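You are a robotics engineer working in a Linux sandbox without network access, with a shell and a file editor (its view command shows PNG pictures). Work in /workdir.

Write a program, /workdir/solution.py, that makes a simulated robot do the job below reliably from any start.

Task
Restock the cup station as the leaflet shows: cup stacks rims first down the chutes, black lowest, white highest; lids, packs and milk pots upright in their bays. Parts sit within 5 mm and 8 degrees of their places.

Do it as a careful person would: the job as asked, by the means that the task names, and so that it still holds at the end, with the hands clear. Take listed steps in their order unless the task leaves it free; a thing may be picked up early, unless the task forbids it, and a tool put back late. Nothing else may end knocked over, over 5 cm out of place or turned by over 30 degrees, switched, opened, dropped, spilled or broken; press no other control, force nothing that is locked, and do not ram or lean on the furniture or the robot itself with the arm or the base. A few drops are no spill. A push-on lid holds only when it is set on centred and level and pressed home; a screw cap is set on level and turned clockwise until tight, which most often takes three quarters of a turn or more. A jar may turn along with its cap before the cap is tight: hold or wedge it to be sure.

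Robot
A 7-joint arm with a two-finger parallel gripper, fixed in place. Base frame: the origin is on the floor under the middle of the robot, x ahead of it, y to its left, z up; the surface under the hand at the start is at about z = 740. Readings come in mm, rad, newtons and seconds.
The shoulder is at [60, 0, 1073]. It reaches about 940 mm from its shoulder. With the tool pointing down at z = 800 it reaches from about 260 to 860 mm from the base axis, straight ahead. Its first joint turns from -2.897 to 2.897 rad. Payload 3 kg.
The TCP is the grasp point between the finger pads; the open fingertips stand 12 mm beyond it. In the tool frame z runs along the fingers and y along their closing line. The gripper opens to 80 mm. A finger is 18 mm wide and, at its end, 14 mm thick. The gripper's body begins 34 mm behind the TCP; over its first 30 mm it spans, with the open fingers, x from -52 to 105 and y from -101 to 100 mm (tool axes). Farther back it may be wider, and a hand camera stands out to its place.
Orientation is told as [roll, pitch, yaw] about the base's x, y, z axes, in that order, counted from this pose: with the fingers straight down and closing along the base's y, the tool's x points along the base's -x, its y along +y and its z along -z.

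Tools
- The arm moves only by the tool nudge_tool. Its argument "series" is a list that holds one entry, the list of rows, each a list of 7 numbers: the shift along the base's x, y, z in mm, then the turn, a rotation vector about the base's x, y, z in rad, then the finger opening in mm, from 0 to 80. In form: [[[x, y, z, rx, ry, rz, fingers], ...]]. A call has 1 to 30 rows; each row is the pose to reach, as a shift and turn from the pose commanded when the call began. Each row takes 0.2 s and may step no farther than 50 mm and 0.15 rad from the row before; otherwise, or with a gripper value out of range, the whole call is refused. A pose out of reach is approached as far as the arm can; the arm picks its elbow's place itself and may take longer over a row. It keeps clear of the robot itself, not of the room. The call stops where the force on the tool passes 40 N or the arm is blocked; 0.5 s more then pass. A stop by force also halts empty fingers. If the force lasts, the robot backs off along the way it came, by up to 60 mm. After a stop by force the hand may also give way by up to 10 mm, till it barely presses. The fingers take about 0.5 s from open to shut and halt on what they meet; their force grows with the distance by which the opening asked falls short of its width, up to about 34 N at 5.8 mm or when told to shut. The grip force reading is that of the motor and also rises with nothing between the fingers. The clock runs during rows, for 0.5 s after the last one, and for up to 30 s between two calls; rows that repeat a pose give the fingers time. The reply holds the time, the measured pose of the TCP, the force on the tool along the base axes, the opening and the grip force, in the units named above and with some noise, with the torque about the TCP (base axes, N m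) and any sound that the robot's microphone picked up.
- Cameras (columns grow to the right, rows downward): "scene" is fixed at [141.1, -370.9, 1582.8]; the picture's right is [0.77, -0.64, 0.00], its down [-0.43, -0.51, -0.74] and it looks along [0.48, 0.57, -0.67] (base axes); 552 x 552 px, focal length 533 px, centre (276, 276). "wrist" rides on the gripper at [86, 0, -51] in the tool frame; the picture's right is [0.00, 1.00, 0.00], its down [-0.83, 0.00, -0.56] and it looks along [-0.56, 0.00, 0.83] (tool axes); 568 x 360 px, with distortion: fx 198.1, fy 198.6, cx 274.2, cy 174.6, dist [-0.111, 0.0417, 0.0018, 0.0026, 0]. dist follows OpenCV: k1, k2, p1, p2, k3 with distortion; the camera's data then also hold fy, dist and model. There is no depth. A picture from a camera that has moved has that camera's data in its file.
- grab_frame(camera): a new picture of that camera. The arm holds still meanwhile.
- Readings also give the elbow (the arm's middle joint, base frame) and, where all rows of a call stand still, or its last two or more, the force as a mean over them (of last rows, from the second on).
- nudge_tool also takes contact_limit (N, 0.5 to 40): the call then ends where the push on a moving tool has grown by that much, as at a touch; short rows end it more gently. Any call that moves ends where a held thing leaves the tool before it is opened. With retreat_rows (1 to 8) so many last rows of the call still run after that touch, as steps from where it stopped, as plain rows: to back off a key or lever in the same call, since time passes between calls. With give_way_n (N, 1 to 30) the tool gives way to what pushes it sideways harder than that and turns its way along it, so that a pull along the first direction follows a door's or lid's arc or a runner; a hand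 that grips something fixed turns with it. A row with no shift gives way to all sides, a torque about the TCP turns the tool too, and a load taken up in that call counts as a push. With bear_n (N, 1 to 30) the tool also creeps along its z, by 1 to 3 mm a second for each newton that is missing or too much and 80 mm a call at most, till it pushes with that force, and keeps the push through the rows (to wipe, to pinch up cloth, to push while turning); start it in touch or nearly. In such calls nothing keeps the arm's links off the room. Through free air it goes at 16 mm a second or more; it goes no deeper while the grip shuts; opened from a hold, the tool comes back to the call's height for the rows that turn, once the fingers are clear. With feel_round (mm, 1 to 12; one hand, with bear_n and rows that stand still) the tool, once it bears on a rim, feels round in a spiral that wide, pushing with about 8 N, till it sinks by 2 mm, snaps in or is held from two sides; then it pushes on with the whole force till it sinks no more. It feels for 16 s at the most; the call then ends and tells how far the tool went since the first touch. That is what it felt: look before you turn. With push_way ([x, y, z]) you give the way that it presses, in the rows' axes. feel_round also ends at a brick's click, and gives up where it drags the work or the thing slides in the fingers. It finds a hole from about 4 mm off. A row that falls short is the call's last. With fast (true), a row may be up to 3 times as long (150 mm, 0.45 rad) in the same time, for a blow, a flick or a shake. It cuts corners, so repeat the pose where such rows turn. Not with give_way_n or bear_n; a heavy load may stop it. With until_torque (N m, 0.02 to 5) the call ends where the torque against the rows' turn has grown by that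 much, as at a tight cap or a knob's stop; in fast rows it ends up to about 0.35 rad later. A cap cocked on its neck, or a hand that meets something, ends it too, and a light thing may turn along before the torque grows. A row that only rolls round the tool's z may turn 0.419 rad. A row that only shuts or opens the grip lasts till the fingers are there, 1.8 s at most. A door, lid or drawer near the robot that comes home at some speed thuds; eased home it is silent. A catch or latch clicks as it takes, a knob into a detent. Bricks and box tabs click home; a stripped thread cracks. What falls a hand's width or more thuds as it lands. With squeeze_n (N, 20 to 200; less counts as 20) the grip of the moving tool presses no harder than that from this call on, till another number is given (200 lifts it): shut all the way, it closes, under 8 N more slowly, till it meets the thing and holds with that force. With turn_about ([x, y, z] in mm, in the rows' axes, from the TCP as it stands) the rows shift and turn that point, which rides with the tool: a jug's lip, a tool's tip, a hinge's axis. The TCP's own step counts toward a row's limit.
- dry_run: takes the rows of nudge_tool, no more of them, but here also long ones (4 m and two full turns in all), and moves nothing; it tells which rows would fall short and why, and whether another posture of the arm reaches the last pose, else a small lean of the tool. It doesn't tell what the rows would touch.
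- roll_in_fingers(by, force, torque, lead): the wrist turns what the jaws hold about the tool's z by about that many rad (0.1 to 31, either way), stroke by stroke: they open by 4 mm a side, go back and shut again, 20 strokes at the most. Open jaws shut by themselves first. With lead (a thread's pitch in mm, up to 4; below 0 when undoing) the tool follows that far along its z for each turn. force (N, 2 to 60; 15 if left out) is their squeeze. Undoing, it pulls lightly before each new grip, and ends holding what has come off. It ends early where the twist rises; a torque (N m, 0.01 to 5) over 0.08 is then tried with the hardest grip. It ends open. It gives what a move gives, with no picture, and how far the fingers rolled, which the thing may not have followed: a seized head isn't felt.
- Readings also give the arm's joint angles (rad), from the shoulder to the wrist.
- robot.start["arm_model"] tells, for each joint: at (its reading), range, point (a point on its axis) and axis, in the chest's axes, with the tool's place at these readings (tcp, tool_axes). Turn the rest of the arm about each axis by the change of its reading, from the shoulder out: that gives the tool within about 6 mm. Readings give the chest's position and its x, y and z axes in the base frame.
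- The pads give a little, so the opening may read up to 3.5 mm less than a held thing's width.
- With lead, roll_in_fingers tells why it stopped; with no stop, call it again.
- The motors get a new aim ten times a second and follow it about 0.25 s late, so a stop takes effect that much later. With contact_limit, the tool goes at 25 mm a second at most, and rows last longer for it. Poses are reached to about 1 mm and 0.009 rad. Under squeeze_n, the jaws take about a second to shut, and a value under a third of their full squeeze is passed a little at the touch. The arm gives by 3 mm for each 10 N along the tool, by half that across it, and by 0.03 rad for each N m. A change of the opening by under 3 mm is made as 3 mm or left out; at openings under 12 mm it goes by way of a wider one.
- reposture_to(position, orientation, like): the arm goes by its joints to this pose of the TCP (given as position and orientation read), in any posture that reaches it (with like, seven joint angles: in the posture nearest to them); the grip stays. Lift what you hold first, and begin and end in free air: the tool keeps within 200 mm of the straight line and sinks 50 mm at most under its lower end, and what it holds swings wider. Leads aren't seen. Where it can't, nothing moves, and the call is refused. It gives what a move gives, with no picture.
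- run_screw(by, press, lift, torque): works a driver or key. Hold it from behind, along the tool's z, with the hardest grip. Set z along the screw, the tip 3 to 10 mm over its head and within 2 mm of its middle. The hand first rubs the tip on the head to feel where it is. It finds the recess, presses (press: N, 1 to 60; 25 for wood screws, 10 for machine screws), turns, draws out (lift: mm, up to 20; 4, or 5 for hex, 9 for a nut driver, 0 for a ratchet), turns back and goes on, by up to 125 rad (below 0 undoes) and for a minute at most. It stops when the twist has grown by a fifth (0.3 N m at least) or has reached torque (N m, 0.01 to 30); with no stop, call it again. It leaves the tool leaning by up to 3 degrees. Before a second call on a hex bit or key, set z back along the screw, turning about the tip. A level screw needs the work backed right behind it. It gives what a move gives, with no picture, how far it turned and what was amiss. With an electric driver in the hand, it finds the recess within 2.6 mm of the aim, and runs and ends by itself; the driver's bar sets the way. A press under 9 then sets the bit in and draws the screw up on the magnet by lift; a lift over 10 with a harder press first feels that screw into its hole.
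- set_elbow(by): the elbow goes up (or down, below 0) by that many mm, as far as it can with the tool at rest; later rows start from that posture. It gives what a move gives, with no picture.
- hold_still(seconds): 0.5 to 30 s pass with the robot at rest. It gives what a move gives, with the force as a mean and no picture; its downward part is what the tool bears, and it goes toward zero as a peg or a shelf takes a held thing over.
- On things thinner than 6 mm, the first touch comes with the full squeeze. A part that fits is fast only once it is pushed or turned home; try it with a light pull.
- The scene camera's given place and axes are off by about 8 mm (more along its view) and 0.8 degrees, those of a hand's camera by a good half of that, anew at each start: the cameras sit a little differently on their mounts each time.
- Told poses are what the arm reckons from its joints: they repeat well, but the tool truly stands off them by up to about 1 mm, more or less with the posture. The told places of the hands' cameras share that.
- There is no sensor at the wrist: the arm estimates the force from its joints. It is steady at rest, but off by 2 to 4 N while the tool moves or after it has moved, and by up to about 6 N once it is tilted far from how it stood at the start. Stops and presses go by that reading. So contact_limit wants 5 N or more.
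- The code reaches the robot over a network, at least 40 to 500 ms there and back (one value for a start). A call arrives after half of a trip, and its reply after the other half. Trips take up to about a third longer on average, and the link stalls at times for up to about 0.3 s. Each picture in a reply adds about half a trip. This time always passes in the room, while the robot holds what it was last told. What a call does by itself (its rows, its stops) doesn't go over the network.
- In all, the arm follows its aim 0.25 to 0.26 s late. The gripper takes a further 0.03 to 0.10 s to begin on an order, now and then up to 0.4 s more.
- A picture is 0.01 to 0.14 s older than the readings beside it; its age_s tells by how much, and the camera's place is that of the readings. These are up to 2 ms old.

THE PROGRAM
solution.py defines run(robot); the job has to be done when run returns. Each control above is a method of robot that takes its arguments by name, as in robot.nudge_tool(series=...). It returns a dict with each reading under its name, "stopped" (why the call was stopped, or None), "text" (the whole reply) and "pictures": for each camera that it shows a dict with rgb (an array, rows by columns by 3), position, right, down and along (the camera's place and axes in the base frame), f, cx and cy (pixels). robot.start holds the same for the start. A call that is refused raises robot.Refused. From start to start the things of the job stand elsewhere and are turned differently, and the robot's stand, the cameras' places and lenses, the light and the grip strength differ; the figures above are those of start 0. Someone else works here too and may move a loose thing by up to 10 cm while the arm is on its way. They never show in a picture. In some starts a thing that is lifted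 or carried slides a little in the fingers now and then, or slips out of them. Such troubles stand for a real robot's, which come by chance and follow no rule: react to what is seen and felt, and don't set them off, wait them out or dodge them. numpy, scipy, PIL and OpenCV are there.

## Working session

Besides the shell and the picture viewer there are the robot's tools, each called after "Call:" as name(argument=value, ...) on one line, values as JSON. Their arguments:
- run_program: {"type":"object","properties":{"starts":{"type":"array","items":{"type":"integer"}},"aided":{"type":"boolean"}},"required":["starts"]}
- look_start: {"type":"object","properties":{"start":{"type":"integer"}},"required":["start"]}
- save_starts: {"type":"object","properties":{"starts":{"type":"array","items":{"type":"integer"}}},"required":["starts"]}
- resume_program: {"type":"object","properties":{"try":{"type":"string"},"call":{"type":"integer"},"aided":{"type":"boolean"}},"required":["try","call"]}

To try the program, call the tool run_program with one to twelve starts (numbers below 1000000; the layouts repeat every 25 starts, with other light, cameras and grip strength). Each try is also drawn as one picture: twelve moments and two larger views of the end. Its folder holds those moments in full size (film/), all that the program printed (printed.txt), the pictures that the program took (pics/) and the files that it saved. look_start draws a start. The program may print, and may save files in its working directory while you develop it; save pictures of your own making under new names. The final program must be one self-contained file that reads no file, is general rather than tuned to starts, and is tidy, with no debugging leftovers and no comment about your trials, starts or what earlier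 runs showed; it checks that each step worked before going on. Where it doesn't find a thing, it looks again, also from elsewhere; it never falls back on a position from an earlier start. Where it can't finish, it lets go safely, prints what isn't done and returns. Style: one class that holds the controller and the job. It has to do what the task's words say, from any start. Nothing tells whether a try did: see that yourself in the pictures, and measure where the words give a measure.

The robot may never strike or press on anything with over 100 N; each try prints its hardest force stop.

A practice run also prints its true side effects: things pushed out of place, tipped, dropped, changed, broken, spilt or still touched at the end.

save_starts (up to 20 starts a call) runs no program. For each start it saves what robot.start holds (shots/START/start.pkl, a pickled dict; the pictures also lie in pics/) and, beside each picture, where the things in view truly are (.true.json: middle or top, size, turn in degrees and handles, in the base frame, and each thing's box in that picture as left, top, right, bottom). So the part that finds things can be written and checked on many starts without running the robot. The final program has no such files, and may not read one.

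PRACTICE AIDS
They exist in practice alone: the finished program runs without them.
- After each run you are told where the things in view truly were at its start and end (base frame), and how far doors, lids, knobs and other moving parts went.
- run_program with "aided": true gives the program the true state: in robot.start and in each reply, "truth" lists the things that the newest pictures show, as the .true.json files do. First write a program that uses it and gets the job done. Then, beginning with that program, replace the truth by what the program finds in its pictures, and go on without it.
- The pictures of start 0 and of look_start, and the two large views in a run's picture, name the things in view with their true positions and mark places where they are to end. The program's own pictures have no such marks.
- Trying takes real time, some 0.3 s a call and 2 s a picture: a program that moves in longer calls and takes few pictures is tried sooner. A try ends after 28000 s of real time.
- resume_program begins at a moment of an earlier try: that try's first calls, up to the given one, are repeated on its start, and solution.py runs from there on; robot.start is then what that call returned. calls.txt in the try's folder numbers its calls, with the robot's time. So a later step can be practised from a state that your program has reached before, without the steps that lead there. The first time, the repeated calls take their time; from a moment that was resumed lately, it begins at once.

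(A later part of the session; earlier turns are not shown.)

```bash
cd /workdir; ls; wc -l src/*.py; cat build.sh; ls runs 2>/dev/null | tail
```

```text
base.py
build.sh
cal.pkl
cal2.pkl
cal5.npy
cal6.npy
col.py
core.py
dev1.py
dev2.py
dev3.py
devbase.py
e1.py
e2.py
e3.py
e4.py
e5.py
e6.py
ed.py
ex1.py
ex2.py
ex3.py
ex4.py
exlib.py
g0.py
kin.py
lf.py
m1.py
mont.py
nt.sh
o1.py
o10.py
o11.py
o12.py
o13.py
o14.py
o15.py
o16.py
o2.py
o3.py
o4.py
o5.py
o6.py
o7.py
o8.py
o9.py
off.py
p1.py
p10.py
p11.py
p12.py
p2.py
p3.py
p4.py
p5.py
p6.py
p7.py
p8.py
p9.py
par.sh
pics
q1.py
q10.py
q11.py
q12.py
q2.py
q3.py
q4.py
q5.py
q6.py
q7.py
q8.py
q9.py
r1.py
r2.py
r3.py
r4.py
r5.py
r6.py
r7.py
r8.py
runp1.sh
runs
s1.py
s10.py
s2.py
s3.py
s4.py
s5.py
s6.py
s7.py
s8.py
s9.py
shots
solution.py
src
src_old1
start0
t1.py
t2.py
t3.py
t4.py
t5.py
t6.py
t7.py
t8.py
tb.py
tl.py
v
z1.py
z2.py
z3.py
z3.sh
z4.py
z5.py
z6.py
  176 src/a_head.py
  165 src/b_model.py
  188 src/c_cam.py
  131 src/d_arm.py
  134 src/e_path.py
  140 src/f_station.py
  243 src/g_parts.py
  253 src/h_plan.py
  179 src/i_hand.py
  186 src/j_job.py
    4 src/z_run.py
 1799 total
#!/bin/bash
# usage: build.sh [dev files...]
cd /workdir; cat src/[a-y]_*.py > core.py
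if [ $# -gt 0 ]; then cat core.py "$@" > solution.py; fi
012_start23
012_start3
013_start6
013_start7
013_start8
013_start9
014_start2
014_start3
015_start11
015_start5
```

```bash
cd /workdir; cat src/a_head.py src/b_model.py
```

```text
"""Restocks the cup station as its leaflet shows.

The hand camera finds the station and the parts. Each part is then picked and
put in its place along paths that are checked against a model of the table,
and each step is verified by a picture or by the readings of the gripper.

Lengths are in mm and poses are 4 x 4 matrices. The station's frame lies on the
table under its middle, with x to the right, y to the back and z up; a part's
frame lies in the middle of its foot.
"""
from copy import copy
from itertools import product
from types import SimpleNamespace as Record

import cv2
import numpy as np
from numpy.linalg import inv, norm
from scipy.ndimage import gaussian_filter1d, map_coordinates
from scipy.optimize import least_squares
from scipy.sparse.csgraph import dijkstra
from scipy.spatial import ConvexHull
from scipy.spatial.transform import Rotation

X, Y, Z = np.eye(3)
DEG = np.pi / 180


def pose(shift=(0, 0, 0), turn=(0, 0, 0)):
    """Poses from shifts and rotation vectors."""
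    shift, turn = np.broadcast_arrays(np.asarray(shift, float), np.asarray(turn, float))
    result = np.zeros(shift.shape[:-1] + (4, 4))
    rotation = Rotation.from_rotvec(np.array(turn).reshape(-1, 3))
    result[..., :3, :3] = rotation.as_matrix().reshape(shift.shape + (3,))
    result[..., :3, 3] = shift
    result[..., 3, 3] = 1
    return result


def spin(axis, degrees):
    """Poses that turn about an axis."""
    return pose(turn=np.multiply.outer(np.multiply(degrees, DEG), axis))


def carry(frames, points):
    """Points of a frame, or of several frames, in the parent's axes."""
    points = np.asarray(points, float)
    return points @ frames[..., :3, :3].swapaxes(-1, -2) + frames[..., None, :3, 3]


def difference(start, end):
    """The shift and the rotation vector that lead from one pose to another."""
    turn = end[..., :3, :3] @ start[..., :3, :3].swapaxes(-1, -2)
    axis = turn[..., [2, 0, 1], [1, 2, 0]] - turn[..., [1, 2, 0], [2, 0, 1]]
    angle = np.arctan2(norm(axis, axis=-1), np.einsum("...ii", turn) - 1)
    return end[..., :3, 3] - start[..., :3, 3], unit(axis) * angle[..., None]


def apart(first, second):
    """How unlike two poses are: their distance, with a mm added for each degree."""
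    shift, turn = difference(first, second)
    return norm(shift, axis=-1) + norm(turn, axis=-1) / DEG


def unit(vectors):
    return vectors / (norm(vectors, axis=-1, keepdims=True) + 1e-12)


def lattice(xs, ys, zs):
    return np.array(list(product(xs, ys, zs)), float)


def ring(radius, z, count=16):
    angles = np.arange(count) * 2 * np.pi / count
    return np.c_[radius * np.cos(angles), radius * np.sin(angles), np.full(count, z)]


def bounded(corners, planes):
    return Record(corners=corners, planes=planes, low=corners.min(0), high=corners.max(0))


def solid(*corners):
    """The convex solid round some points; bevel planes make distances true at its edges."""
    corners = np.vstack(corners)
    bevels = unit(np.delete(lattice(*[(-1, 0, 1)] * 3), 13, axis=0))
    normals = np.unique(np.vstack([ConvexHull(corners).equations[:, :3], bevels]).round(6), axis=0)
    return bounded(corners, np.c_[normals, -(corners @ normals.T).max(0)])


def block(xs, ys, zs):
    return solid(lattice(xs, ys, zs))


def moved(frame, solids):
    back = inv(frame)
    return [bounded(carry(frame, s.corners), s.planes @ back) for s in solids]


def skin(solids, step):
    """Points that cover the surface of some solids."""
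    points = []
    for s in solids:
        for a, b, c in s.corners[ConvexHull(s.corners).simplices]:
            n = int(max(norm(b - a), norm(c - a), norm(c - b)) / step * 2) + 1
            u, v = np.mgrid[:n + 1, :n + 1].reshape(2, -1, 1) / n
            points.append((a + u * (b - a) + v * (c - a))[(u + v)[:, 0] < 1.001])
    points = np.vstack([s.corners for s in solids] + points)
    return points[np.unique((points / step).round(), axis=0, return_index=True)[1]]


def clearance(points, solids, limit):
    """For each set of points, how far it stays from the solids, up to a limit."""
    least = np.full(len(points), float(limit))
    points = np.ascontiguousarray(points.transpose(2, 0, 1), np.float32)
    low, high = points.min(2).T, points.max(2).T
    for s in solids:
        floor, top = np.float32(s.low - limit), np.float32(s.high + limit)
        sets = np.flatnonzero(((high > floor) & (low < top)).all(1) & (least > -5))
        if len(sets):
            near = points[:, sets]
            rows, columns = np.nonzero(((near > floor[:, None, None]) & (near < top[:, None, None])).all(0))
            planes = np.float32(s.planes)
            gaps = (planes[:, :3] @ near[:, rows, columns] + planes[:, 3:]).max(0)
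            np.minimum.at(least, sets[rows], gaps.astype(float))
    return least


def hidden(eye, points, solids):
    """Which of the points a solid hides from the eye."""
    low, high = np.vstack([points, eye]).min(0), np.vstack([points, eye]).max(0)
    result = np.zeros(len(points), bool)
    for s in solids:
        if (s.low <= high).all() and (s.high >= low).all():
            rate = (points - eye) @ s.planes[:, :3].T + 1e-9
            cross = -(s.planes @ np.r_[eye, 1]) / rate
            enter, leave = np.where(rate < 0, cross, 0).max(1), np.where(rate > 0, cross, np.inf).min(1)
            result |= enter < np.minimum(leave, 0.985)
    return result


def blur(image, width):
    return cv2.GaussianBlur(image, (0, 0), width)


def sample(image, pixels):
    """The values of a picture between its pixels."""
    if image.ndim == 3:
        return np.stack([sample(image[..., k], pixels) for k in range(image.shape[2])], -1)
    return map_coordinates(image, [pixels[..., 1], pixels[..., 0]], order=1, mode="nearest")


def edge(corners, contrast=0, step=4.0, closed=True):
    """Samples along a line that has its inside on the left, as seen by the camera.

    Each row holds a point, the line's direction and the contrast: 1 where the
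    inside is the lighter, -1 where it is the darker and 0 where it may be either.
    """
    corners = np.asarray(corners, float)
    if closed:
        corners = np.vstack([corners, corners[:1]])
    legs = np.diff(corners, axis=0)
    ends = np.cumsum(norm(legs, axis=1))
    count = max(2, int(ends[-1] / step))
    along = (np.arange(count) + 0.5) * ends[-1] / count
    leg = np.searchsorted(ends, along)
    way = unit(legs[leg])
    return np.c_[corners[leg + 1] - way * (ends[leg] - along)[:, None], way, np.full(count, contrast)]


def silhouette(corners, eye, contrast=0, step=4.0):
    """The outline of a convex body as seen from a point."""
    ahead = unit(corners.mean(0) - eye)
    right = unit(np.cross(ahead, (0.1, 0.2, 1)))
    rays = corners - eye
    flat = rays @ np.array([right, np.cross(right, ahead)]).T / np.maximum(rays @ ahead, 1)[:, None]
    return edge(corners[ConvexHull(flat).vertices], contrast, step)


TABLE = 740.0
AMPLE_ROOM, LEAST_ROOM = 12, 2
PICK_GAP, RELEASE_GAP = 16, 7
LIKENESS = 0.3
PATIENCE = 12
SAG = 0.22
PROBES = pose([(0, 0, 0), (0, 0, 0), (1.5, 0, 0), (-1.5, 0, 0), (0, 1.5, 0), (0, -1.5, 0)])
NEARBY = pose(lattice(range(-3, 4), range(-3, 4), [0]))
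DOWN = spin(Y, 180)
LEVERS = np.array([600, 600, 450, 450, 250, 250, 100])

# The hand, in the tool's frame.
CAMERA = np.array([86.0, 0, -51])
PADS = pose(8 * Z)
FINGER = [block((-9, 9), (0, 14), (-7, 12)),
          solid(lattice((-9, 9), (0, 14), [-7]), lattice((-10.5, 10.5), (8, 26), (-24, -35)))]
PALM = [solid(lattice((-18, 18), (-94, 94), [-35]), lattice((-21, 21), (-101, 101), [-46]),
              lattice((-27, 27), (-103, 103), [-75]), lattice((-32, 32), (-100, 103), [-115])),
        block((-52, -26), (-16, 16), (-82, -46)),
        solid(lattice((78, 98), (-15, 15), [-44]), lattice((68, 106), (-15, 15), [-60]),
              lattice((50, 102), (-15, 15), [-80]), lattice((28, 50), (-6, 6), [-100])),
        block((-35, 35), (-92, -30), (-145, -110)),
        solid(ring(46, -98), ring(46, -285))]
FINGER_POINTS = skin(FINGER, 5)
PALM_POINTS = np.vstack([skin(PALM[:3], 9), skin(PALM[3:], 22)])

# The station.
TOWER_FACES = (-206.2, -141.4, 141.4, 206.2)
TOWER_SIDE = ((-102.4, 8), (-102.2, 81), (-92.4, 89), (-41.8, 98.7), (-35.3, 106),
              (-53.8, 128.6), (-44.5, 137), (4.7, 146), (13, 154.3),
              (-6.4, 176.4), (3.4, 185), (52.2, 193.6), (108.8, 147.7), (108.7, 8))
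TIERS = (TOWER_SIDE[:4] + ((108.7, 99), (108.7, 8)),
         TOWER_SIDE[5:8] + ((108.8, 147.7), (108.7, 50), (12, 50)),
         TOWER_SIDE[9:13] + ((60, 100),))
TOWERS = [solid([(x, y, z) for x in faces for y, z in tier])
          for faces in (TOWER_FACES[:2], TOWER_FACES[2:]) for tier in TIERS]
PLATE_TOP = 20.2
PLATE = block((-105, 105), (-108.3, -62.5), (0, PLATE_TOP))
PACK_BAYS = block((-105.5, 105.5), (10.5, 63), (0, 76.5))
LID_BAYS = ([block((x - 1.2, x + 1.2), (-60, 11), (0, 36.5)) for x in (-104, -34.6, 34.6, 104)]
            + [block((-105, 105), (-60, -57.5), (0, 36.5))])
FOOT = block((-208.8, 208.8), (-112, 109), (0, 7.4))
STATION = TOWERS + [PACK_BAYS, PLATE, FOOT] + LID_BAYS
STATION_POINTS = skin(STATION, 15)
DIVIDER = pose((0, 36.7, 74.5)) @ spin(Z, 90) @ DOWN
WELL_RADIUS = 17.1
WELLS = lattice((-74.85, -24.95, 24.95, 74.85), [-85.9], [PLATE_TOP])

# The pictures of the station and of the table round it: a point, the camera's distance, side and tilt.
STATION_SHOTS = [((0, -86, 20), *shot) for shot in (
    (310, 0, 0), (290, -70, 20), (290, 70, 20), (340, 125, 5), (230, 0, 20), (330, 0, -20), (340, -125, 5))]
TABLE_SPOTS = [(x, y, 50) for x, y in (
    (-400, 150), (-400, -60), (-300, -230), (0, -230), (0, 100), (300, -230), (400, -60), (400, 150))]
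SCAN_TURNS = (50, -50)

# The shelf with the leaflet, from the middle of its front edge, and the walls round the table.
SHELF_BOARD = block((-226, 226), (0, 190), (88.5, 103.5))
LEAFLET = np.array([(-210, 21, 104), (210, 21, 104), (210, 168, 362), (-210, 168, 362)], float)
SHELF = [SHELF_BOARD, solid(LEAFLET, LEAFLET * (1, 0, 1) + 190 * Y)]
SHELF += [block((x - 8, x + 8), (8, 190), (0, 89)) for x in (-200, 200)]
SHELF_ZONE = solid([(x, y, z) for x in (-330, 330)
                    for y, z in ((120, 0), (120, 130), (300, 390), (500, 390), (500, 0))])
WALLS = [block((-900, 900), (300, 600), (0, 1200)),
         block((-1000, -690), (-300, 600), (0, 1200)), block((690, 1000), (-300, 600), (0, 1200))]

# Paints: ranges of lightness and of warmth (red less blue), both against the table's colour.
BLACK = (0, 0.24, -0.45, 0.3)
GLOSSY_BLACK = (0, 0.4, -0.5, 0.3)
BROWN = (0.18, 0.55, 0.4, 0.85)
WHITE = (0.5, 3, -0.17, 0.15)
PALE = (0.25, 3, -0.25, 0.25)
GREY = (0.28, 1.2, -0.17, 0.22)
WOOD = (0.28, 1.0, 0.17, 0.58)
YELLOW = (0.15, 0.8, 0.6, 2)
GOLD = (0, 0.55, 0.3, 2)
NAVY = (0, 0.55, -3, -0.35)
BLUE = (0.35, 3, -2, -0.2)


def turned(*profile):
    """A round solid from pairs of radius and height."""
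    return solid(*(ring(radius, z, 36) for radius, z in profile))


def facing(points, normals):
    """A patch of surface: rows of a point and its normal."""
    return np.c_[points, unit(np.broadcast_to(normals, points.shape))]


def rests(height, *ways):
    """The poses in which a part comes to rest over the origin: upright, or turned with its middle so high."""
    return [np.eye(4)] + [pose(Z * z, DEG * turn) @ pose(-Z * height / 2) for turn, z in ways]


def band(radius, *heights):
    points = np.vstack([ring(radius, z) for z in heights])
    return facing(points, points * (1, 1, 0) / radius + 0.1 * Z)


CUP = Record(name="cup stack", height=135.5, width=44, gaps=(37, 50), taper=0.214, disc=(19.1, 135.5), sure=0.5,
             solids=[solid(ring(28.6, 0), ring(28.6, 70), ring(19.5, 135.5))],
             bodies=[turned((28, 0), (28, 68)), turned((26.2, 69), (19.1, 135.5))],
             marks=[ring(19.1, 135.5, 36), ring(17.9, 135.5, 36)], rests=rests(135.5, (98 * Y, 28)))
LID = Record(name="lid stack", height=45.5, width=61, gaps=(54, 65), taper=0, disc=(25.5, 45), sure=0.5,
             solids=[solid(ring(31, 0), ring(31, 39), ring(25.5, 45.5))],
             bodies=[turned((30.2, 0), (30.4, 38)), turned((26.9, 39), (25, 45.5))],
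             marks=[ring(25, 45.5, 36)], rests=rests(45.5, (90 * Y, 30.3)))
POT = Record(name="pot", height=26, width=38, gaps=(27, 42), taper=0, disc=(16.7, 25.9), sure=0.55,
             solids=[solid(ring(14, 0), ring(19.4, 22), ring(19.4, 26))],
             bodies=[turned((14.1, 0), (17.3, 24.5)), turned((18.7, 25.2), (18.8, 26))],
             marks=[ring(16.75, 26, 36), ring(14, 0, 36)], rests=rests(26, (80 * Y, 16.2), (180 * Y, 13)))
BOX = block((-14.25, 14.25), (-21.65, 21.65), (0, 58))
FILLING = block((-11.5, 11.5), (-18.5, 18.5), (58, 99))
PACK = Record(name="pack", height=99, width=37, gaps=(16, 46), taper=0, disc=None, sure=0.75,
              solids=[BOX, FILLING], bodies=[BOX, FILLING], marks=[BOX.corners[[1, 5, 7, 3]]],
              rests=rests(99, (90 * Y, 14.25), (90 * X, 21.65)))
BOX_SIDES = np.vstack([facing(lattice([14.5 * side], (-14, 0, 14), (12, 26, 40)), side * X) for side in (-1, 1)]
                      + [facing(lattice((-8, 0, 8), [22 * side], (8, 16, 24)), side * Y) for side in (-1, 1)])
FILLING_CORE = facing(lattice((-5, 5), (-9, 0, 9), (68, 80)), 0 * Z)
LID_FACES = np.vstack([facing(ring(15, 45.5), Z), band(30.5, 25)])
for shape in (CUP, LID, POT, PACK):
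    shape.points = skin(shape.solids, 10)


def sort(name, kind, count, patches, ragged=False):
    """A sort of part; the outline of a ragged filling tells nothing."""
    return Record(name=f"{name} {kind.name}", kind=kind, count=count, patches=patches,
                  outlined=kind.bodies[:1] if ragged else kind.bodies)


CUPS = [sort(name, CUP, 2, [(band(23, 90, 105, 120), paint), (facing(ring(9, 135), Z), WHITE)])
        for name, paint in (("black", BLACK), ("brown", BROWN), ("white", WHITE))]
PACKS = [sort("stirrer", PACK, 2, [(BOX_SIDES, GREY), (FILLING_CORE, WOOD)]),
         sort("sugar", PACK, 2, [(BOX_SIDES, YELLOW), (FILLING_CORE, GOLD)], ragged=True),
         sort("coffee", PACK, 2, [(BOX_SIDES, NAVY), (FILLING_CORE, NAVY)], ragged=True)]
LIDS = [sort("black", LID, 2, [(LID_FACES, GLOSSY_BLACK)]), sort("white", LID, 1, [(LID_FACES, WHITE)])]
MILK = sort("milk", POT, 4, [(facing(ring(13, 26), Z), BLUE), (band(15, 7), PALE)])
SORTS = CUPS + PACKS + LIDS + [MILK]

# How each kind is handled: the levels at which it may be held, the leans of the hand, its turns
# about its own axis, how deep its place is, and the poses over its seat at which it is let go.
ROUND = np.arange(0, 360, 6)
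HANDLING = {
    CUP.name: Record(levels=(110, 122), leans=(0, 15, 30, 45, -15, -30, 60, 75), turns=ROUND, depth=100,
                     releases=[(0, pose((0, 3.2, 2)))]),
    PACK.name: Record(levels=(74, 86), leans=(0, 10, -10, 20, -20, 32, -32), turns=(0, 180), depth=25,
                      releases=[(0, pose(Z))]),
    LID.name: Record(levels=(35,), leans=(0, -20, 20, -30, 30, 45), turns=ROUND, depth=29,
                     releases=[(0.2 * drop, pose(Z * drop)) for drop in (8, 15, 20, 24, 28)]
                     + [(5 + 0.15 * norm(slant), pose(28.5 * Z, DEG * np.array(slant)) @ pose(-4.5 * Z))
                        for slant in ((8, 8, 0), (8, -8, 0), (11, 11, 0), (11, -11, 0))]),
    POT.name: Record(levels=(23,), leans=(0, 15, -15, 25, -25, 35, -35), turns=ROUND, depth=9,
                     releases=[(0.4 * drop, pose(Z * drop)) for drop in (3, 6, 9, 12)])}

# The leans at which a part is taken to be stood up, and those at which it is taken to be laid elsewhere.
STANDING_LEANS = (0, 12, -12, 25, -25, 37, -37, 45, 53, -50, 65, 80)
LAYING_LEANS = (75, 90, 105, 130, 138, -75, -105, -130)

# What belongs where, step by step as in the leaflet.
STEPS = [[(cups, pose((x, y, z)) @ spin(X, 45) @ pose((0, 29.1, -99.7)))
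          for cups, (y, z) in zip(CUPS, ((-102, 81), (-54, 129), (-6, 177)))] for x in (-173.8, 173.8)]
STEPS += [[(PACKS[k // 2], pose(((k - 2.5) * 34.7, 37, 52))) for k in (0, 1, 5, 4, 2, 3)],
          [(LIDS[x == 0], pose((x, -22.8, 8))) for x in (-69.5, 69.5, 0)],
          [(MILK, pose((x, y, 11))) for x, y, _ in WELLS[[0, 3, 1, 2]]]]
```

```bash
cd /workdir; cat src/c_cam.py src/d_arm.py src/e_path.py
```

```text
class Setback(Exception):
    """A step did not work out."""


class NoWay(Setback):
    """The arm cannot get to where it should."""


class Restocker:
    """The controller and the job."""

    def __init__(self, robot):
        self.robot = robot
        self.reading = robot.start
        self.opening = 80.0
        self.mount = inv(self.tool()) @ self.told(robot.start["pictures"]["wrist"])
        self.station = None
        self.home = None
        self.unsure = False
        self.shelf = []
        self.parts = []
        self.lost = []
        self.held = None
        self.errand = None
        self.way_out = []
        self.setbacks = 0
        self.scans = 0
        self.close_ups = []
        self.steps = [[Record(sort=sort, seat=seat, part=None) for sort, seat in step] for step in STEPS]
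        self.slots = sum(self.steps, [])
        self.random = np.random.default_rng(0)
        self.learn_arm(robot.start)

    # ----- pictures -----

    @staticmethod
    def told(picture):
        """The pose that a picture gives for its camera."""
        axes = np.array([picture[name] for name in ("right", "down", "along")], float).T
        return pose(picture["position"], Rotation.from_matrix(axes).as_rotvec())

    def view(self, picture, on_hand=True):
        """A picture with its camera and a mask of what the hand leaves free."""
        rgb = np.asarray(picture["rgb"], np.float32)
        view = Record(rgb=rgb, grey=rgb.mean(2), told=self.told(picture), on_hand=on_hand, tool=self.tool(),
                      focus=np.array([picture["f"], picture.get("fy", picture["f"])]),
                      centre=np.array([picture["cx"], picture["cy"]]),
                      lens=picture.get("dist", [0] * 5), tones=None,
                      free=np.ones(rgb.shape[:2], np.uint8))
        smooth = blur(rgb, 0.9)
        view.smooth, view.slopes = smooth, np.stack(np.gradient(smooth, axis=(1, 0)), -1)
        view.grain = max(1.5, 2 * float(np.median(norm(view.slopes, axis=(2, 3)))))
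        if on_hand:
            palm = block((-18, 21), (-101, 101), (-46, -35))
            for s in moved(view.tool, self.fingers(self.reading["grip_width"]) + [palm]):
                outline = cv2.convexHull(self.project(view, skin([s], 25)).astype(np.int32))
                cv2.fillConvexPoly(view.free, outline, 0)
        view.free = cv2.erode(view.free, np.ones((9, 9) if on_hand else (3, 3)), borderValue=0)
        return view

    def look(self):
        if self.held:
            self.held.pose = self.tool() @ self.held.hold
        return self.view(self.robot.grab_frame(camera="wrist")["pictures"]["wrist"])

    def eye(self, view):
        """The camera's pose; that of the hand's camera follows from its measured mount."""
        return view.tool @ self.mount if view.on_hand else view.told

    def project(self, view, points):
        eye = self.eye(view)
        local = (points - eye[:3, 3]) @ eye[:3, :3]
        x, y = np.moveaxis(np.clip(local[..., :2] / np.maximum(local[..., 2:], 1e-3), -4, 4), -1, 0)
        k1, k2, p1, p2, k3 = view.lens
        r = x * x + y * y
        gain = 1 + r * (k1 + r * (k2 + r * k3))
        bent = np.stack([x * gain + 2 * p1 * x * y + p2 * (r + 2 * x * x),
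                         y * gain + 2 * p2 * x * y + p1 * (r + 2 * y * y)], -1)
        return bent * view.focus + view.centre

    def flatten(self, view, image, points):
        """The picture as it falls on a grid of points, and where it is valid."""
        pixels = self.project(view, points).astype(np.float32)
        return (cv2.remap(image, pixels, None, cv2.INTER_LINEAR, borderMode=cv2.BORDER_REPLICATE),
                cv2.remap(view.free, pixels, None, cv2.INTER_NEAREST) > 0)

    @staticmethod
    def floor_grid(frame, xs, ys, z):
        """A level grid of points in a frame, with y along the rows."""
        return carry(frame, np.stack(np.broadcast_arrays(xs[None], ys[:, None], z), -1))

    @staticmethod
    def fingers(opening):
        return [s for side in (0, 180)
                for s in moved(spin(Z, side) @ pose(Y * opening / 2), FINGER)]

    # ----- matching models to pictures -----

    def cast(self, view, frames, edges):
        """Where edge samples fall in a picture, and the direction toward their inside."""
        pixels = self.project(view, carry(frames, edges[:, :3]))
        way = unit(self.project(view, carry(frames, edges[:, :3] + 0.3 * edges[:, 3:6])) - pixels)
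        return pixels, way[..., ::-1] * (1, -1)

    @staticmethod
    def pick_pixels(image, pixels):
        columns = np.clip(pixels[..., 0] + 0.5, 0, image.shape[1] - 1).astype(int)
        rows = np.clip(pixels[..., 1] + 0.5, 0, image.shape[0] - 1).astype(int)
        return image[rows, columns]

    def in_sight(self, view, points, solids):
        seen = self.pick_pixels(view.free, self.project(view, points)) > 0
        return seen & ~hidden(self.eye(view)[:3, 3], points, solids)

    def agreement(self, view, frames, edges):
        """For each pose of a model, how well each of its samples lies on an edge, up to 1."""
        pixels, inward = self.cast(view, frames, edges)
        slopes = self.pick_pixels(view.slopes, pixels)
        across = np.einsum("...cd,...d->...c", slopes, inward)
        power = (slopes ** 2).sum((-1, -2))
        fit = (across ** 2).sum(-1) / (power + 1e-9)
        score = (2 * fit - 1) * power / (power + view.grain ** 2)
        score = np.where(across.sum(-1) * edges[:, 6] < 0, np.minimum(score, 0), score)
        return np.maximum(score, -0.2) * self.pick_pixels(view.free, pixels)

    def seek(self, views, model, frame, trials):
        """Of some poses near a frame, the one at which a model's edges fit best, with its score."""
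        total, count = np.zeros(len(trials)), 0
        for view in views:
            edges = model(view, frame)
            count += len(edges)
            for first in range(0, len(trials) if len(edges) else 0, 1000):
                batch = slice(first, first + 1000)
                total[batch] += self.agreement(view, trials[batch], edges).sum(1)
        return total.max() / max(count, 20), trials[total.argmax()]

    def trace(self, view, frame, edges, reach):
        """The nearest edges in a picture: their pixels, normals and trust."""
        pixels, inward = self.cast(view, frame, edges)
        steps = np.arange(-reach - 0.5, reach + 0.51, 0.25)
        line = pixels[:, None] + steps[:, None] * inward[:, None]
        side = 0.8 * inward[:, None, ::-1] * (1, -1)
        profile = sum(sample(view.rgb, line + k * side) for k in (-1, 0, 1)) / 3
        slope = gaussian_filter1d(profile[:, 4:] - profile[:, :-4], 1.2, axis=1, mode="nearest")
        strength = norm(slope, axis=2) * (slope.sum(2) * edges[:, 6:] >= 0)
        peak = np.zeros(strength.shape, bool)
        peak[:, 1:-1] = (strength[:, 1:-1] > strength[:, :-2]) & (strength[:, 1:-1] >= strength[:, 2:])
        liking = peak * strength * np.exp(-(steps[2:-2] / reach) ** 2)
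        best = np.clip(liking.argmax(1), 1, strength.shape[1] - 2)
        before, at, after = (strength[np.arange(len(best)), best + k] for k in (-1, 0, 1))
        offset = steps[best + 2] + 0.125 * (before - after) / np.minimum(before - 2 * at + after, -1e-6)
        trust = peak.any(1) * np.clip(at / (3 * view.grain) - 0.4, 0, 1)
        return pixels + (offset * (trust > 0))[:, None] * inward, inward, trust

    def fit(self, views, model, place, slack, reaches=(4, 2.5, 1.5, 1.5)):
        """The numbers that lay a model's edges on those in the pictures.

        place(numbers) gives the model's pose, model(view, pose) its edges in sight, and
        slack how far each number may be expected to lie from zero.
        """
        slack = np.asarray(slack, float)
        numbers = np.zeros(len(slack))
        for reach in reaches:
            frame = place(numbers)
            matches = []
            for view in views:
                edges = model(view, frame)
                if len(edges):
                    matches.append((view, edges[:, :3], *self.trace(view, frame, edges, reach)))

            def misses(values):
                trial = place(values)
                gaps = [((self.project(view, carry(trial, points)) - pixels) * normals).sum(1)
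                        for view, points, pixels, normals, _ in matches]
                return np.concatenate([*gaps, values / slack])

            trust = np.concatenate([*(match[4] for match in matches), np.ones(len(slack))])
            for _ in range(5):
                miss = misses(numbers)
                rates = np.transpose([misses(numbers + step) - miss for step in np.diag(slack * 0.01)])
                weights = trust / (1 + (miss / (0.25 * reach)) ** 2)
                weights[-len(slack):] = 1
                normal = rates.T * weights
                numbers = numbers - np.linalg.solve(normal @ rates, normal @ miss) * slack * 0.01
        miss = misses(numbers)[:-len(slack)]
        return numbers, float((trust[:-len(slack)] * (np.abs(miss) < 0.8)).sum() / max(len(miss), 1))

    # ----- the arm -----

    def tool(self):
        """The measured pose of the tool."""
        turn = Rotation.from_euler("xyz", self.reading["orientation"]).as_rotvec()
        return pose(self.reading["position"], turn) @ DOWN

    def joints(self):
        return np.array(self.reading["joint angles"], float)

    def learn_arm(self, start):
        model = start["arm_model"]
        chest = pose(start["chest position"])
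        chest[:3, :3] = np.array(start["chest axes"]).T
        tool = pose(model["tcp"], Rotation.from_matrix(np.array(model["tool_axes"]).T).as_rotvec())
        low, high = np.array(model["range"], float).T
        points = carry(chest, model["point"])
        axes = unit(np.array(model["axis"]) @ chest[:3, :3].T)
        twists = np.zeros((7, 4, 4))
        twists[:, :3, :3] = np.cross(np.eye(3), axes[:, None])
        twists[:, :3, 3] = np.cross(points, axes)
        self.arm = Record(rest=np.array(model["at"]), low=low, high=high, tool=chest @ tool,
                          points=points, axes=axes, twists=twists)
        self.shoulder = points[1]

    def forward(self, joints):
        """The tool's poses and each joint's place and axis, for rows of joint angles."""
        arm, angles = self.arm, (joints - self.arm.rest)[..., None, None]
        links = np.eye(4) + np.sin(angles) * arm.twists + (1 - np.cos(angles)) * (arm.twists @ arm.twists)
        for k in range(1, 7):
            links[:, k] = links[:, k - 1] @ links[:, k]
        turns = links[..., :3, :3]
        points = (turns @ arm.points[..., None])[..., 0] + links[..., :3, 3]
        return links[:, 6] @ arm.tool, points, (turns @ arm.axes[..., None])[..., 0]

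    def inverse(self, tools, joints, rounds=14):
        """Joint angles near given ones for some tool poses, and which of them are reached."""
        low, high = self.arm.low + 0.06, self.arm.high - 0.06
        joints = first = np.clip(np.broadcast_to(joints, (len(tools), 7)), low, high)
        for left in range(rounds, 0, -1):
            reached, points, axes = self.forward(joints)
            shift, turn = difference(reached, tools)
            error = np.c_[shift / 300, turn]
            levers = np.cross(axes, reached[:, None, :3, 3] - points) / 300
            jacobian = np.concatenate([levers, axes], 2).swapaxes(1, 2)
            ease = np.clip(np.minimum(joints - low, high - joints) / 0.25, 0.02, 1)
            weighted = jacobian * (ease * [1, 1, 0.3, 1, 1, 1, 1])[:, None]
            wish = np.zeros_like(joints)
            if left > 9:
                wish += (np.maximum(low + 0.35 - joints, 0) - np.maximum(joints - high + 0.35, 0)) / 2
                wish[:, 2] += 0.15 * (first - joints)[:, 2]
            wanted = error[..., None] - jacobian @ wish[..., None]
            pull = np.linalg.solve(weighted @ jacobian.swapaxes(1, 2) + 3e-4 * np.eye(6), wanted)
            step = wish + (weighted.swapaxes(1, 2) @ pull)[..., 0]
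            step /= np.maximum(1, 2 * np.abs(step).max(1, keepdims=True))
            joints = np.clip(joints + step, low, high)
        return joints, norm(error, axis=1) < 0.003

    def postures(self, tools, elbow=0):
        """Joint angles for tool poses, with the elbow up, or out to one side and the wrist turned over."""
        wrist = tools[:, :3, 3] - 200 * tools[:, :3, 2] - self.shoulder
        seed = [-elbow, 0.7, 1.1 * elbow, 2.3, -2.2 * elbow, 0.8, 0] if elbow else [0, 0.3, 0, 1.9, 0, 0.9, 0]
        joints = np.tile(seed, (len(tools), 1))
        joints[:, 0] += np.arctan2(wrist[:, 1], wrist[:, 0])
        rest = inv(self.forward(joints)[0]) @ tools
        roll = np.arctan2(rest[:, 1, 0] - rest[:, 0, 1], rest[:, 0, 0] + rest[:, 1, 1])
        least = (self.arm.low[6] + self.arm.high[6]) / 2 - np.pi
        joints[:, 6] = (roll - least) % (2 * np.pi) + least
        return self.inverse(tools, joints, 30)

    def strain(self, joints):
        """How near the joints are to their limits: 0 when far, over 1 when too near."""
        spare = np.minimum(joints - self.arm.low, self.arm.high - joints).min(-1)
        return np.clip((0.4 - spare) / 0.3, 0, None)

    def heed(self, reading):
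        """Takes in a reply, and notices when the load is gone."""
        self.reading, part = reading, self.held
        if part and reading["stopped"]:
            part.jolted = True
        if part and ("left the tool" in str(reading["stopped"]) or reading["grip_width"] < 12):
            self.held = None
            self.forget(part)
            raise Setback(f"the {part.sort.name} slipped out of the fingers")

    def send(self, rows, **options):
        rows = [[float(value) for value in row] + [float(self.opening)] for row in rows]
        self.heed(self.robot.nudge_tool(series=[rows], **options))

    def glide(self, goal, touch=None):
        """Moves the tool straight to a pose, till a touch if asked; tells whether it arrived."""
        shift, turn = difference(self.tool(), goal)
        stride = 5 if touch else 22 if self.held else 30
        count = int(np.clip(max(norm(shift) / stride, norm(turn) / 0.08), 0, 28)) + 2
        shares = np.arange(1, count + 1) / count
        if not touch:
            shares = (shares + (1 - np.cos(np.pi * shares)) / 2) / 2
        self.send(np.outer(shares, np.r_[shift, turn]), **({"contact_limit": touch} if touch else {}))
        return not self.reading["stopped"] and norm(difference(self.tool(), goal)[0]) < 3

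    def settle(self, goal):
        """Takes out what is left between the measured pose and the goal."""
        for _ in range(4):
            shift, turn = difference(self.tool(), goal)
            if norm(shift) < 0.35 and norm(turn) < 0.003:
                break
            self.glide(goal)

    def grip(self, opening):
        """Opens the fingers, or shuts them gently; returns the gap between them."""
        self.opening = opening
        self.send(np.zeros((2, 6)), squeeze_n=20)
        return self.reading["grip_width"]

    def swing(self, joints, stride=1.0):
        """Moves by the joints, in legs short enough to keep to the checked way."""
        start = self.joints()
        legs = int(np.max(np.abs(joints - start) / [1.0, 0.8, 0.8, 1.2, 1.2, 1.2, 3.0]) / stride) + 1
        for via in np.linspace(start, joints, legs + 1)[1:]:
            tool = self.forward(via[None])[0][0]
            angles = Rotation.from_matrix((tool @ DOWN)[:3, :3]).as_euler("xyz")
            try:
                self.heed(self.robot.reposture_to(
                    position=tool[:3, 3].tolist(), orientation=angles.tolist(), like=via.tolist()))
            except self.robot.Refused as refusal:
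                if stride < 1:
                    raise NoWay(f"the arm refuses a move: {refusal}") from refusal
                return self.swing(joints, 0.3)
            if self.reading["stopped"]:
                raise Setback(f"the arm was stopped: {self.reading['stopped']}")

    # ----- free paths -----

    def obstacles(self, without=None, layer=0):
        """All solids in the robot's frame, the table first; a layer on it may stand for loose parts."""
        column = ring(115, 0) + self.shoulder * (1, 1, 0)
        solids = [block((-2000, 2000), (-2000, 2000), (0, TABLE + layer)),
                  solid(column, column + Z * (self.shoulder[2] + 110))]
        return solids + moved(self.station, STATION) + self.shelf + self.part_solids(without or self.held)

    def part_solids(self, without=None):
        return [s for part in self.parts if part is not without for s in moved(part.pose, part.kind.solids)]

    @staticmethod
    def hand_points(opening):
        finger = FINGER_POINTS + Y * opening / 2
        return np.vstack([PALM_POINTS, finger, finger * (1, -1, 1)])

    def moving_points(self):
        """The hand and its load, with room for the load to slide, in the tool's frame."""
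        points = self.hand_points(self.reading["grip_width"])
        if self.held:
            kind = self.held.kind
            load = np.vstack([kind.points, kind.points[kind.points[:, 2] < 1] - SAG * kind.height * Z])
            points = np.vstack([points, carry(self.held.hold, load)])
        return points

    def arm_room(self, joints, solids):
        """How far the forearm and the wrist stay from the solids."""
        _, points, axes = self.forward(joints)
        forearm = points[:, 5:6] - np.arange(0, 400, 35)[:, None] * axes[:, 4:5]
        flank = [forearm[:, :5] + side * axes[:, 5:6] for side in (40, 75)]
        centres = np.concatenate([forearm, *flank, (points[:, 5:6] + points[:, 6:]) / 2], 1)
        return clearance(centres, solids[:1] + solids[2:], 100) - 57

    def layer(self):
        """The height of the tallest part that may still stand anywhere on the table."""
        return max([slot.sort.kind.height for slot in self.slots if not slot.part], default=CUP.height)

    def detours(self, start, goal, count):
        """Joint angles by way of which the arm may get round something between two postures."""
        bases = np.linspace(start, goal, 3)
        tools = self.forward(bases)[0]
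        inward = unit((self.shoulder - tools[:, :3, 3]) * (1, 1, 0))
        steps = [pose(Z * rise + inward * pull) @ tools
                 for rise, pull in product((0, 45, 100, 170, 260), (0, 60, 130, 210, -70))][1:]
        near, reached = self.inverse(np.concatenate(steps), np.tile(bases, (len(steps), 1)), 18)
        far = start + (goal - start) * self.random.random((count, 7))
        far[:, [1, 3, 5]] += self.random.uniform((-0.9, -1.2, -0.2), (0.2, 0.2, 0.6), (count, 3))
        lane = pose(lattice((-250, -170, -80, 80, 170, 250), (-165, -195), (45 + self.layer(), 150)))
        lane = self.station @ lane[:, None] @ spin(Z, range(0, 360, 45)) @ DOWN
        front, usable = self.postures(lane.reshape(-1, 4, 4))
        joints = np.vstack([near[reached], far, front[usable & bool(self.held)]])
        return joints[self.strain(joints) < 1]

    def route(self, goal, margin, count):
        """The stops of a short way to some joint angles that is clear and keeps a load low, or None."""
        stops, points = np.array([self.joints(), goal]), self.moving_points()
        solids = self.obstacles(layer=self.layer())

        def room(joints, points):
            tools = self.forward(joints)[0]
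            return np.minimum(clearance(carry(tools, points), solids, 20), self.arm_room(joints, solids))

        ends, spare = self.forward(stops)[0][:, :3, 3], room(stops, points)

        def clear(joints, points):
            away = norm(self.forward(joints)[0][:, None, :3, 3] - ends, axis=2)
            return room(joints, points) >= np.minimum(margin, (spare - 2 + away * margin / 180).min(1))

        def passable(first, last):
            way = np.linspace(first, last, int(norm((last - first) * LEVERS) / 15) + 2)
            return clear(way[::3], points[::8]).all() and clear(way, points).all()

        if passable(*stops):
            return [goal]
        detours = self.detours(*stops, count)
        stops = np.vstack([stops, detours[clear(detours, points)]])
        _, depth, height = carry(inv(self.station), self.forward(stops)[0][:, :3, 3]).T
        fall = (height + 6 * np.maximum(-200 - depth, 0)) * bool(self.held)
        costs = norm((stops[:, None] - stops) * LEVERS, axis=2) * (1 + (fall[:, None] + fall) / 200) + 80
        checked = set()
        while (before := dijkstra(costs, indices=1, return_predecessors=True)[1])[0] >= 0:
            chain = [0]
            while chain[-1] != 1:
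                chain.append(before[chain[-1]])
            for leg in zip(chain, chain[1:]):
                if leg not in checked and not passable(*stops[list(leg)]):
                    costs[leg] = costs[leg[::-1]] = 0
                    break
                checked.add(leg)
            else:
                return list(stops[chain[1:]])
        return None

    def find_route(self, goal):
        for margin, count in ((18, 60), (12, 120), (7, 200)):
            if stops := self.route(goal, margin, count):
                return stops
        raise NoWay("there is no free way for the arm")

    def travel(self, goal):
        for joints in self.find_route(goal):
            self.swing(joints)

    def vantage(self, point, distance, side, tilt=20):
        """Joint angles that aim the camera at a point, or None.

        The camera stands to the given side of the hand, in degrees from the station's
        front. Where that is out of reach or too near to something, the view leans.
        """
        sight = spin(Y, -20)[:3, 2]
        outward = unit((point - self.shoulder) * (1, 1, 0))
        leans, sides = np.array(list(product((0, 12, -12, 24, 36, 48), (0, 25, -25)))).T
        upright = pose(turn=difference(np.eye(4), self.station)[1]) @ spin(Z, 90 + side + sides)
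        tools = (pose(point) @ spin(np.cross(outward, Z), leans) @ upright @ spin(Y, tilt) @ DOWN
                 @ pose(-distance * sight - CAMERA))
        joints, reached = self.postures(tools)
        solids = self.obstacles(layer=self.layer())
        room = clearance(carry(tools, self.moving_points()), solids, 40)
        good = np.flatnonzero(reached & (room > 25) & (self.arm_room(joints, solids) > 25)
                              & (self.strain(joints) < 1))
        return joints[good[0]] if len(good) else None

    def look_at(self, point, distance, side, tilt=20):
        """A list with a picture of a point of the station's frame; empty if none can be had."""
        joints = self.vantage(carry(self.station, [point])[0], distance, side, tilt)
        if joints is None:
            return []
        try:
            self.travel(joints)
        except NoWay:
            return []
        return [self.look()]
```

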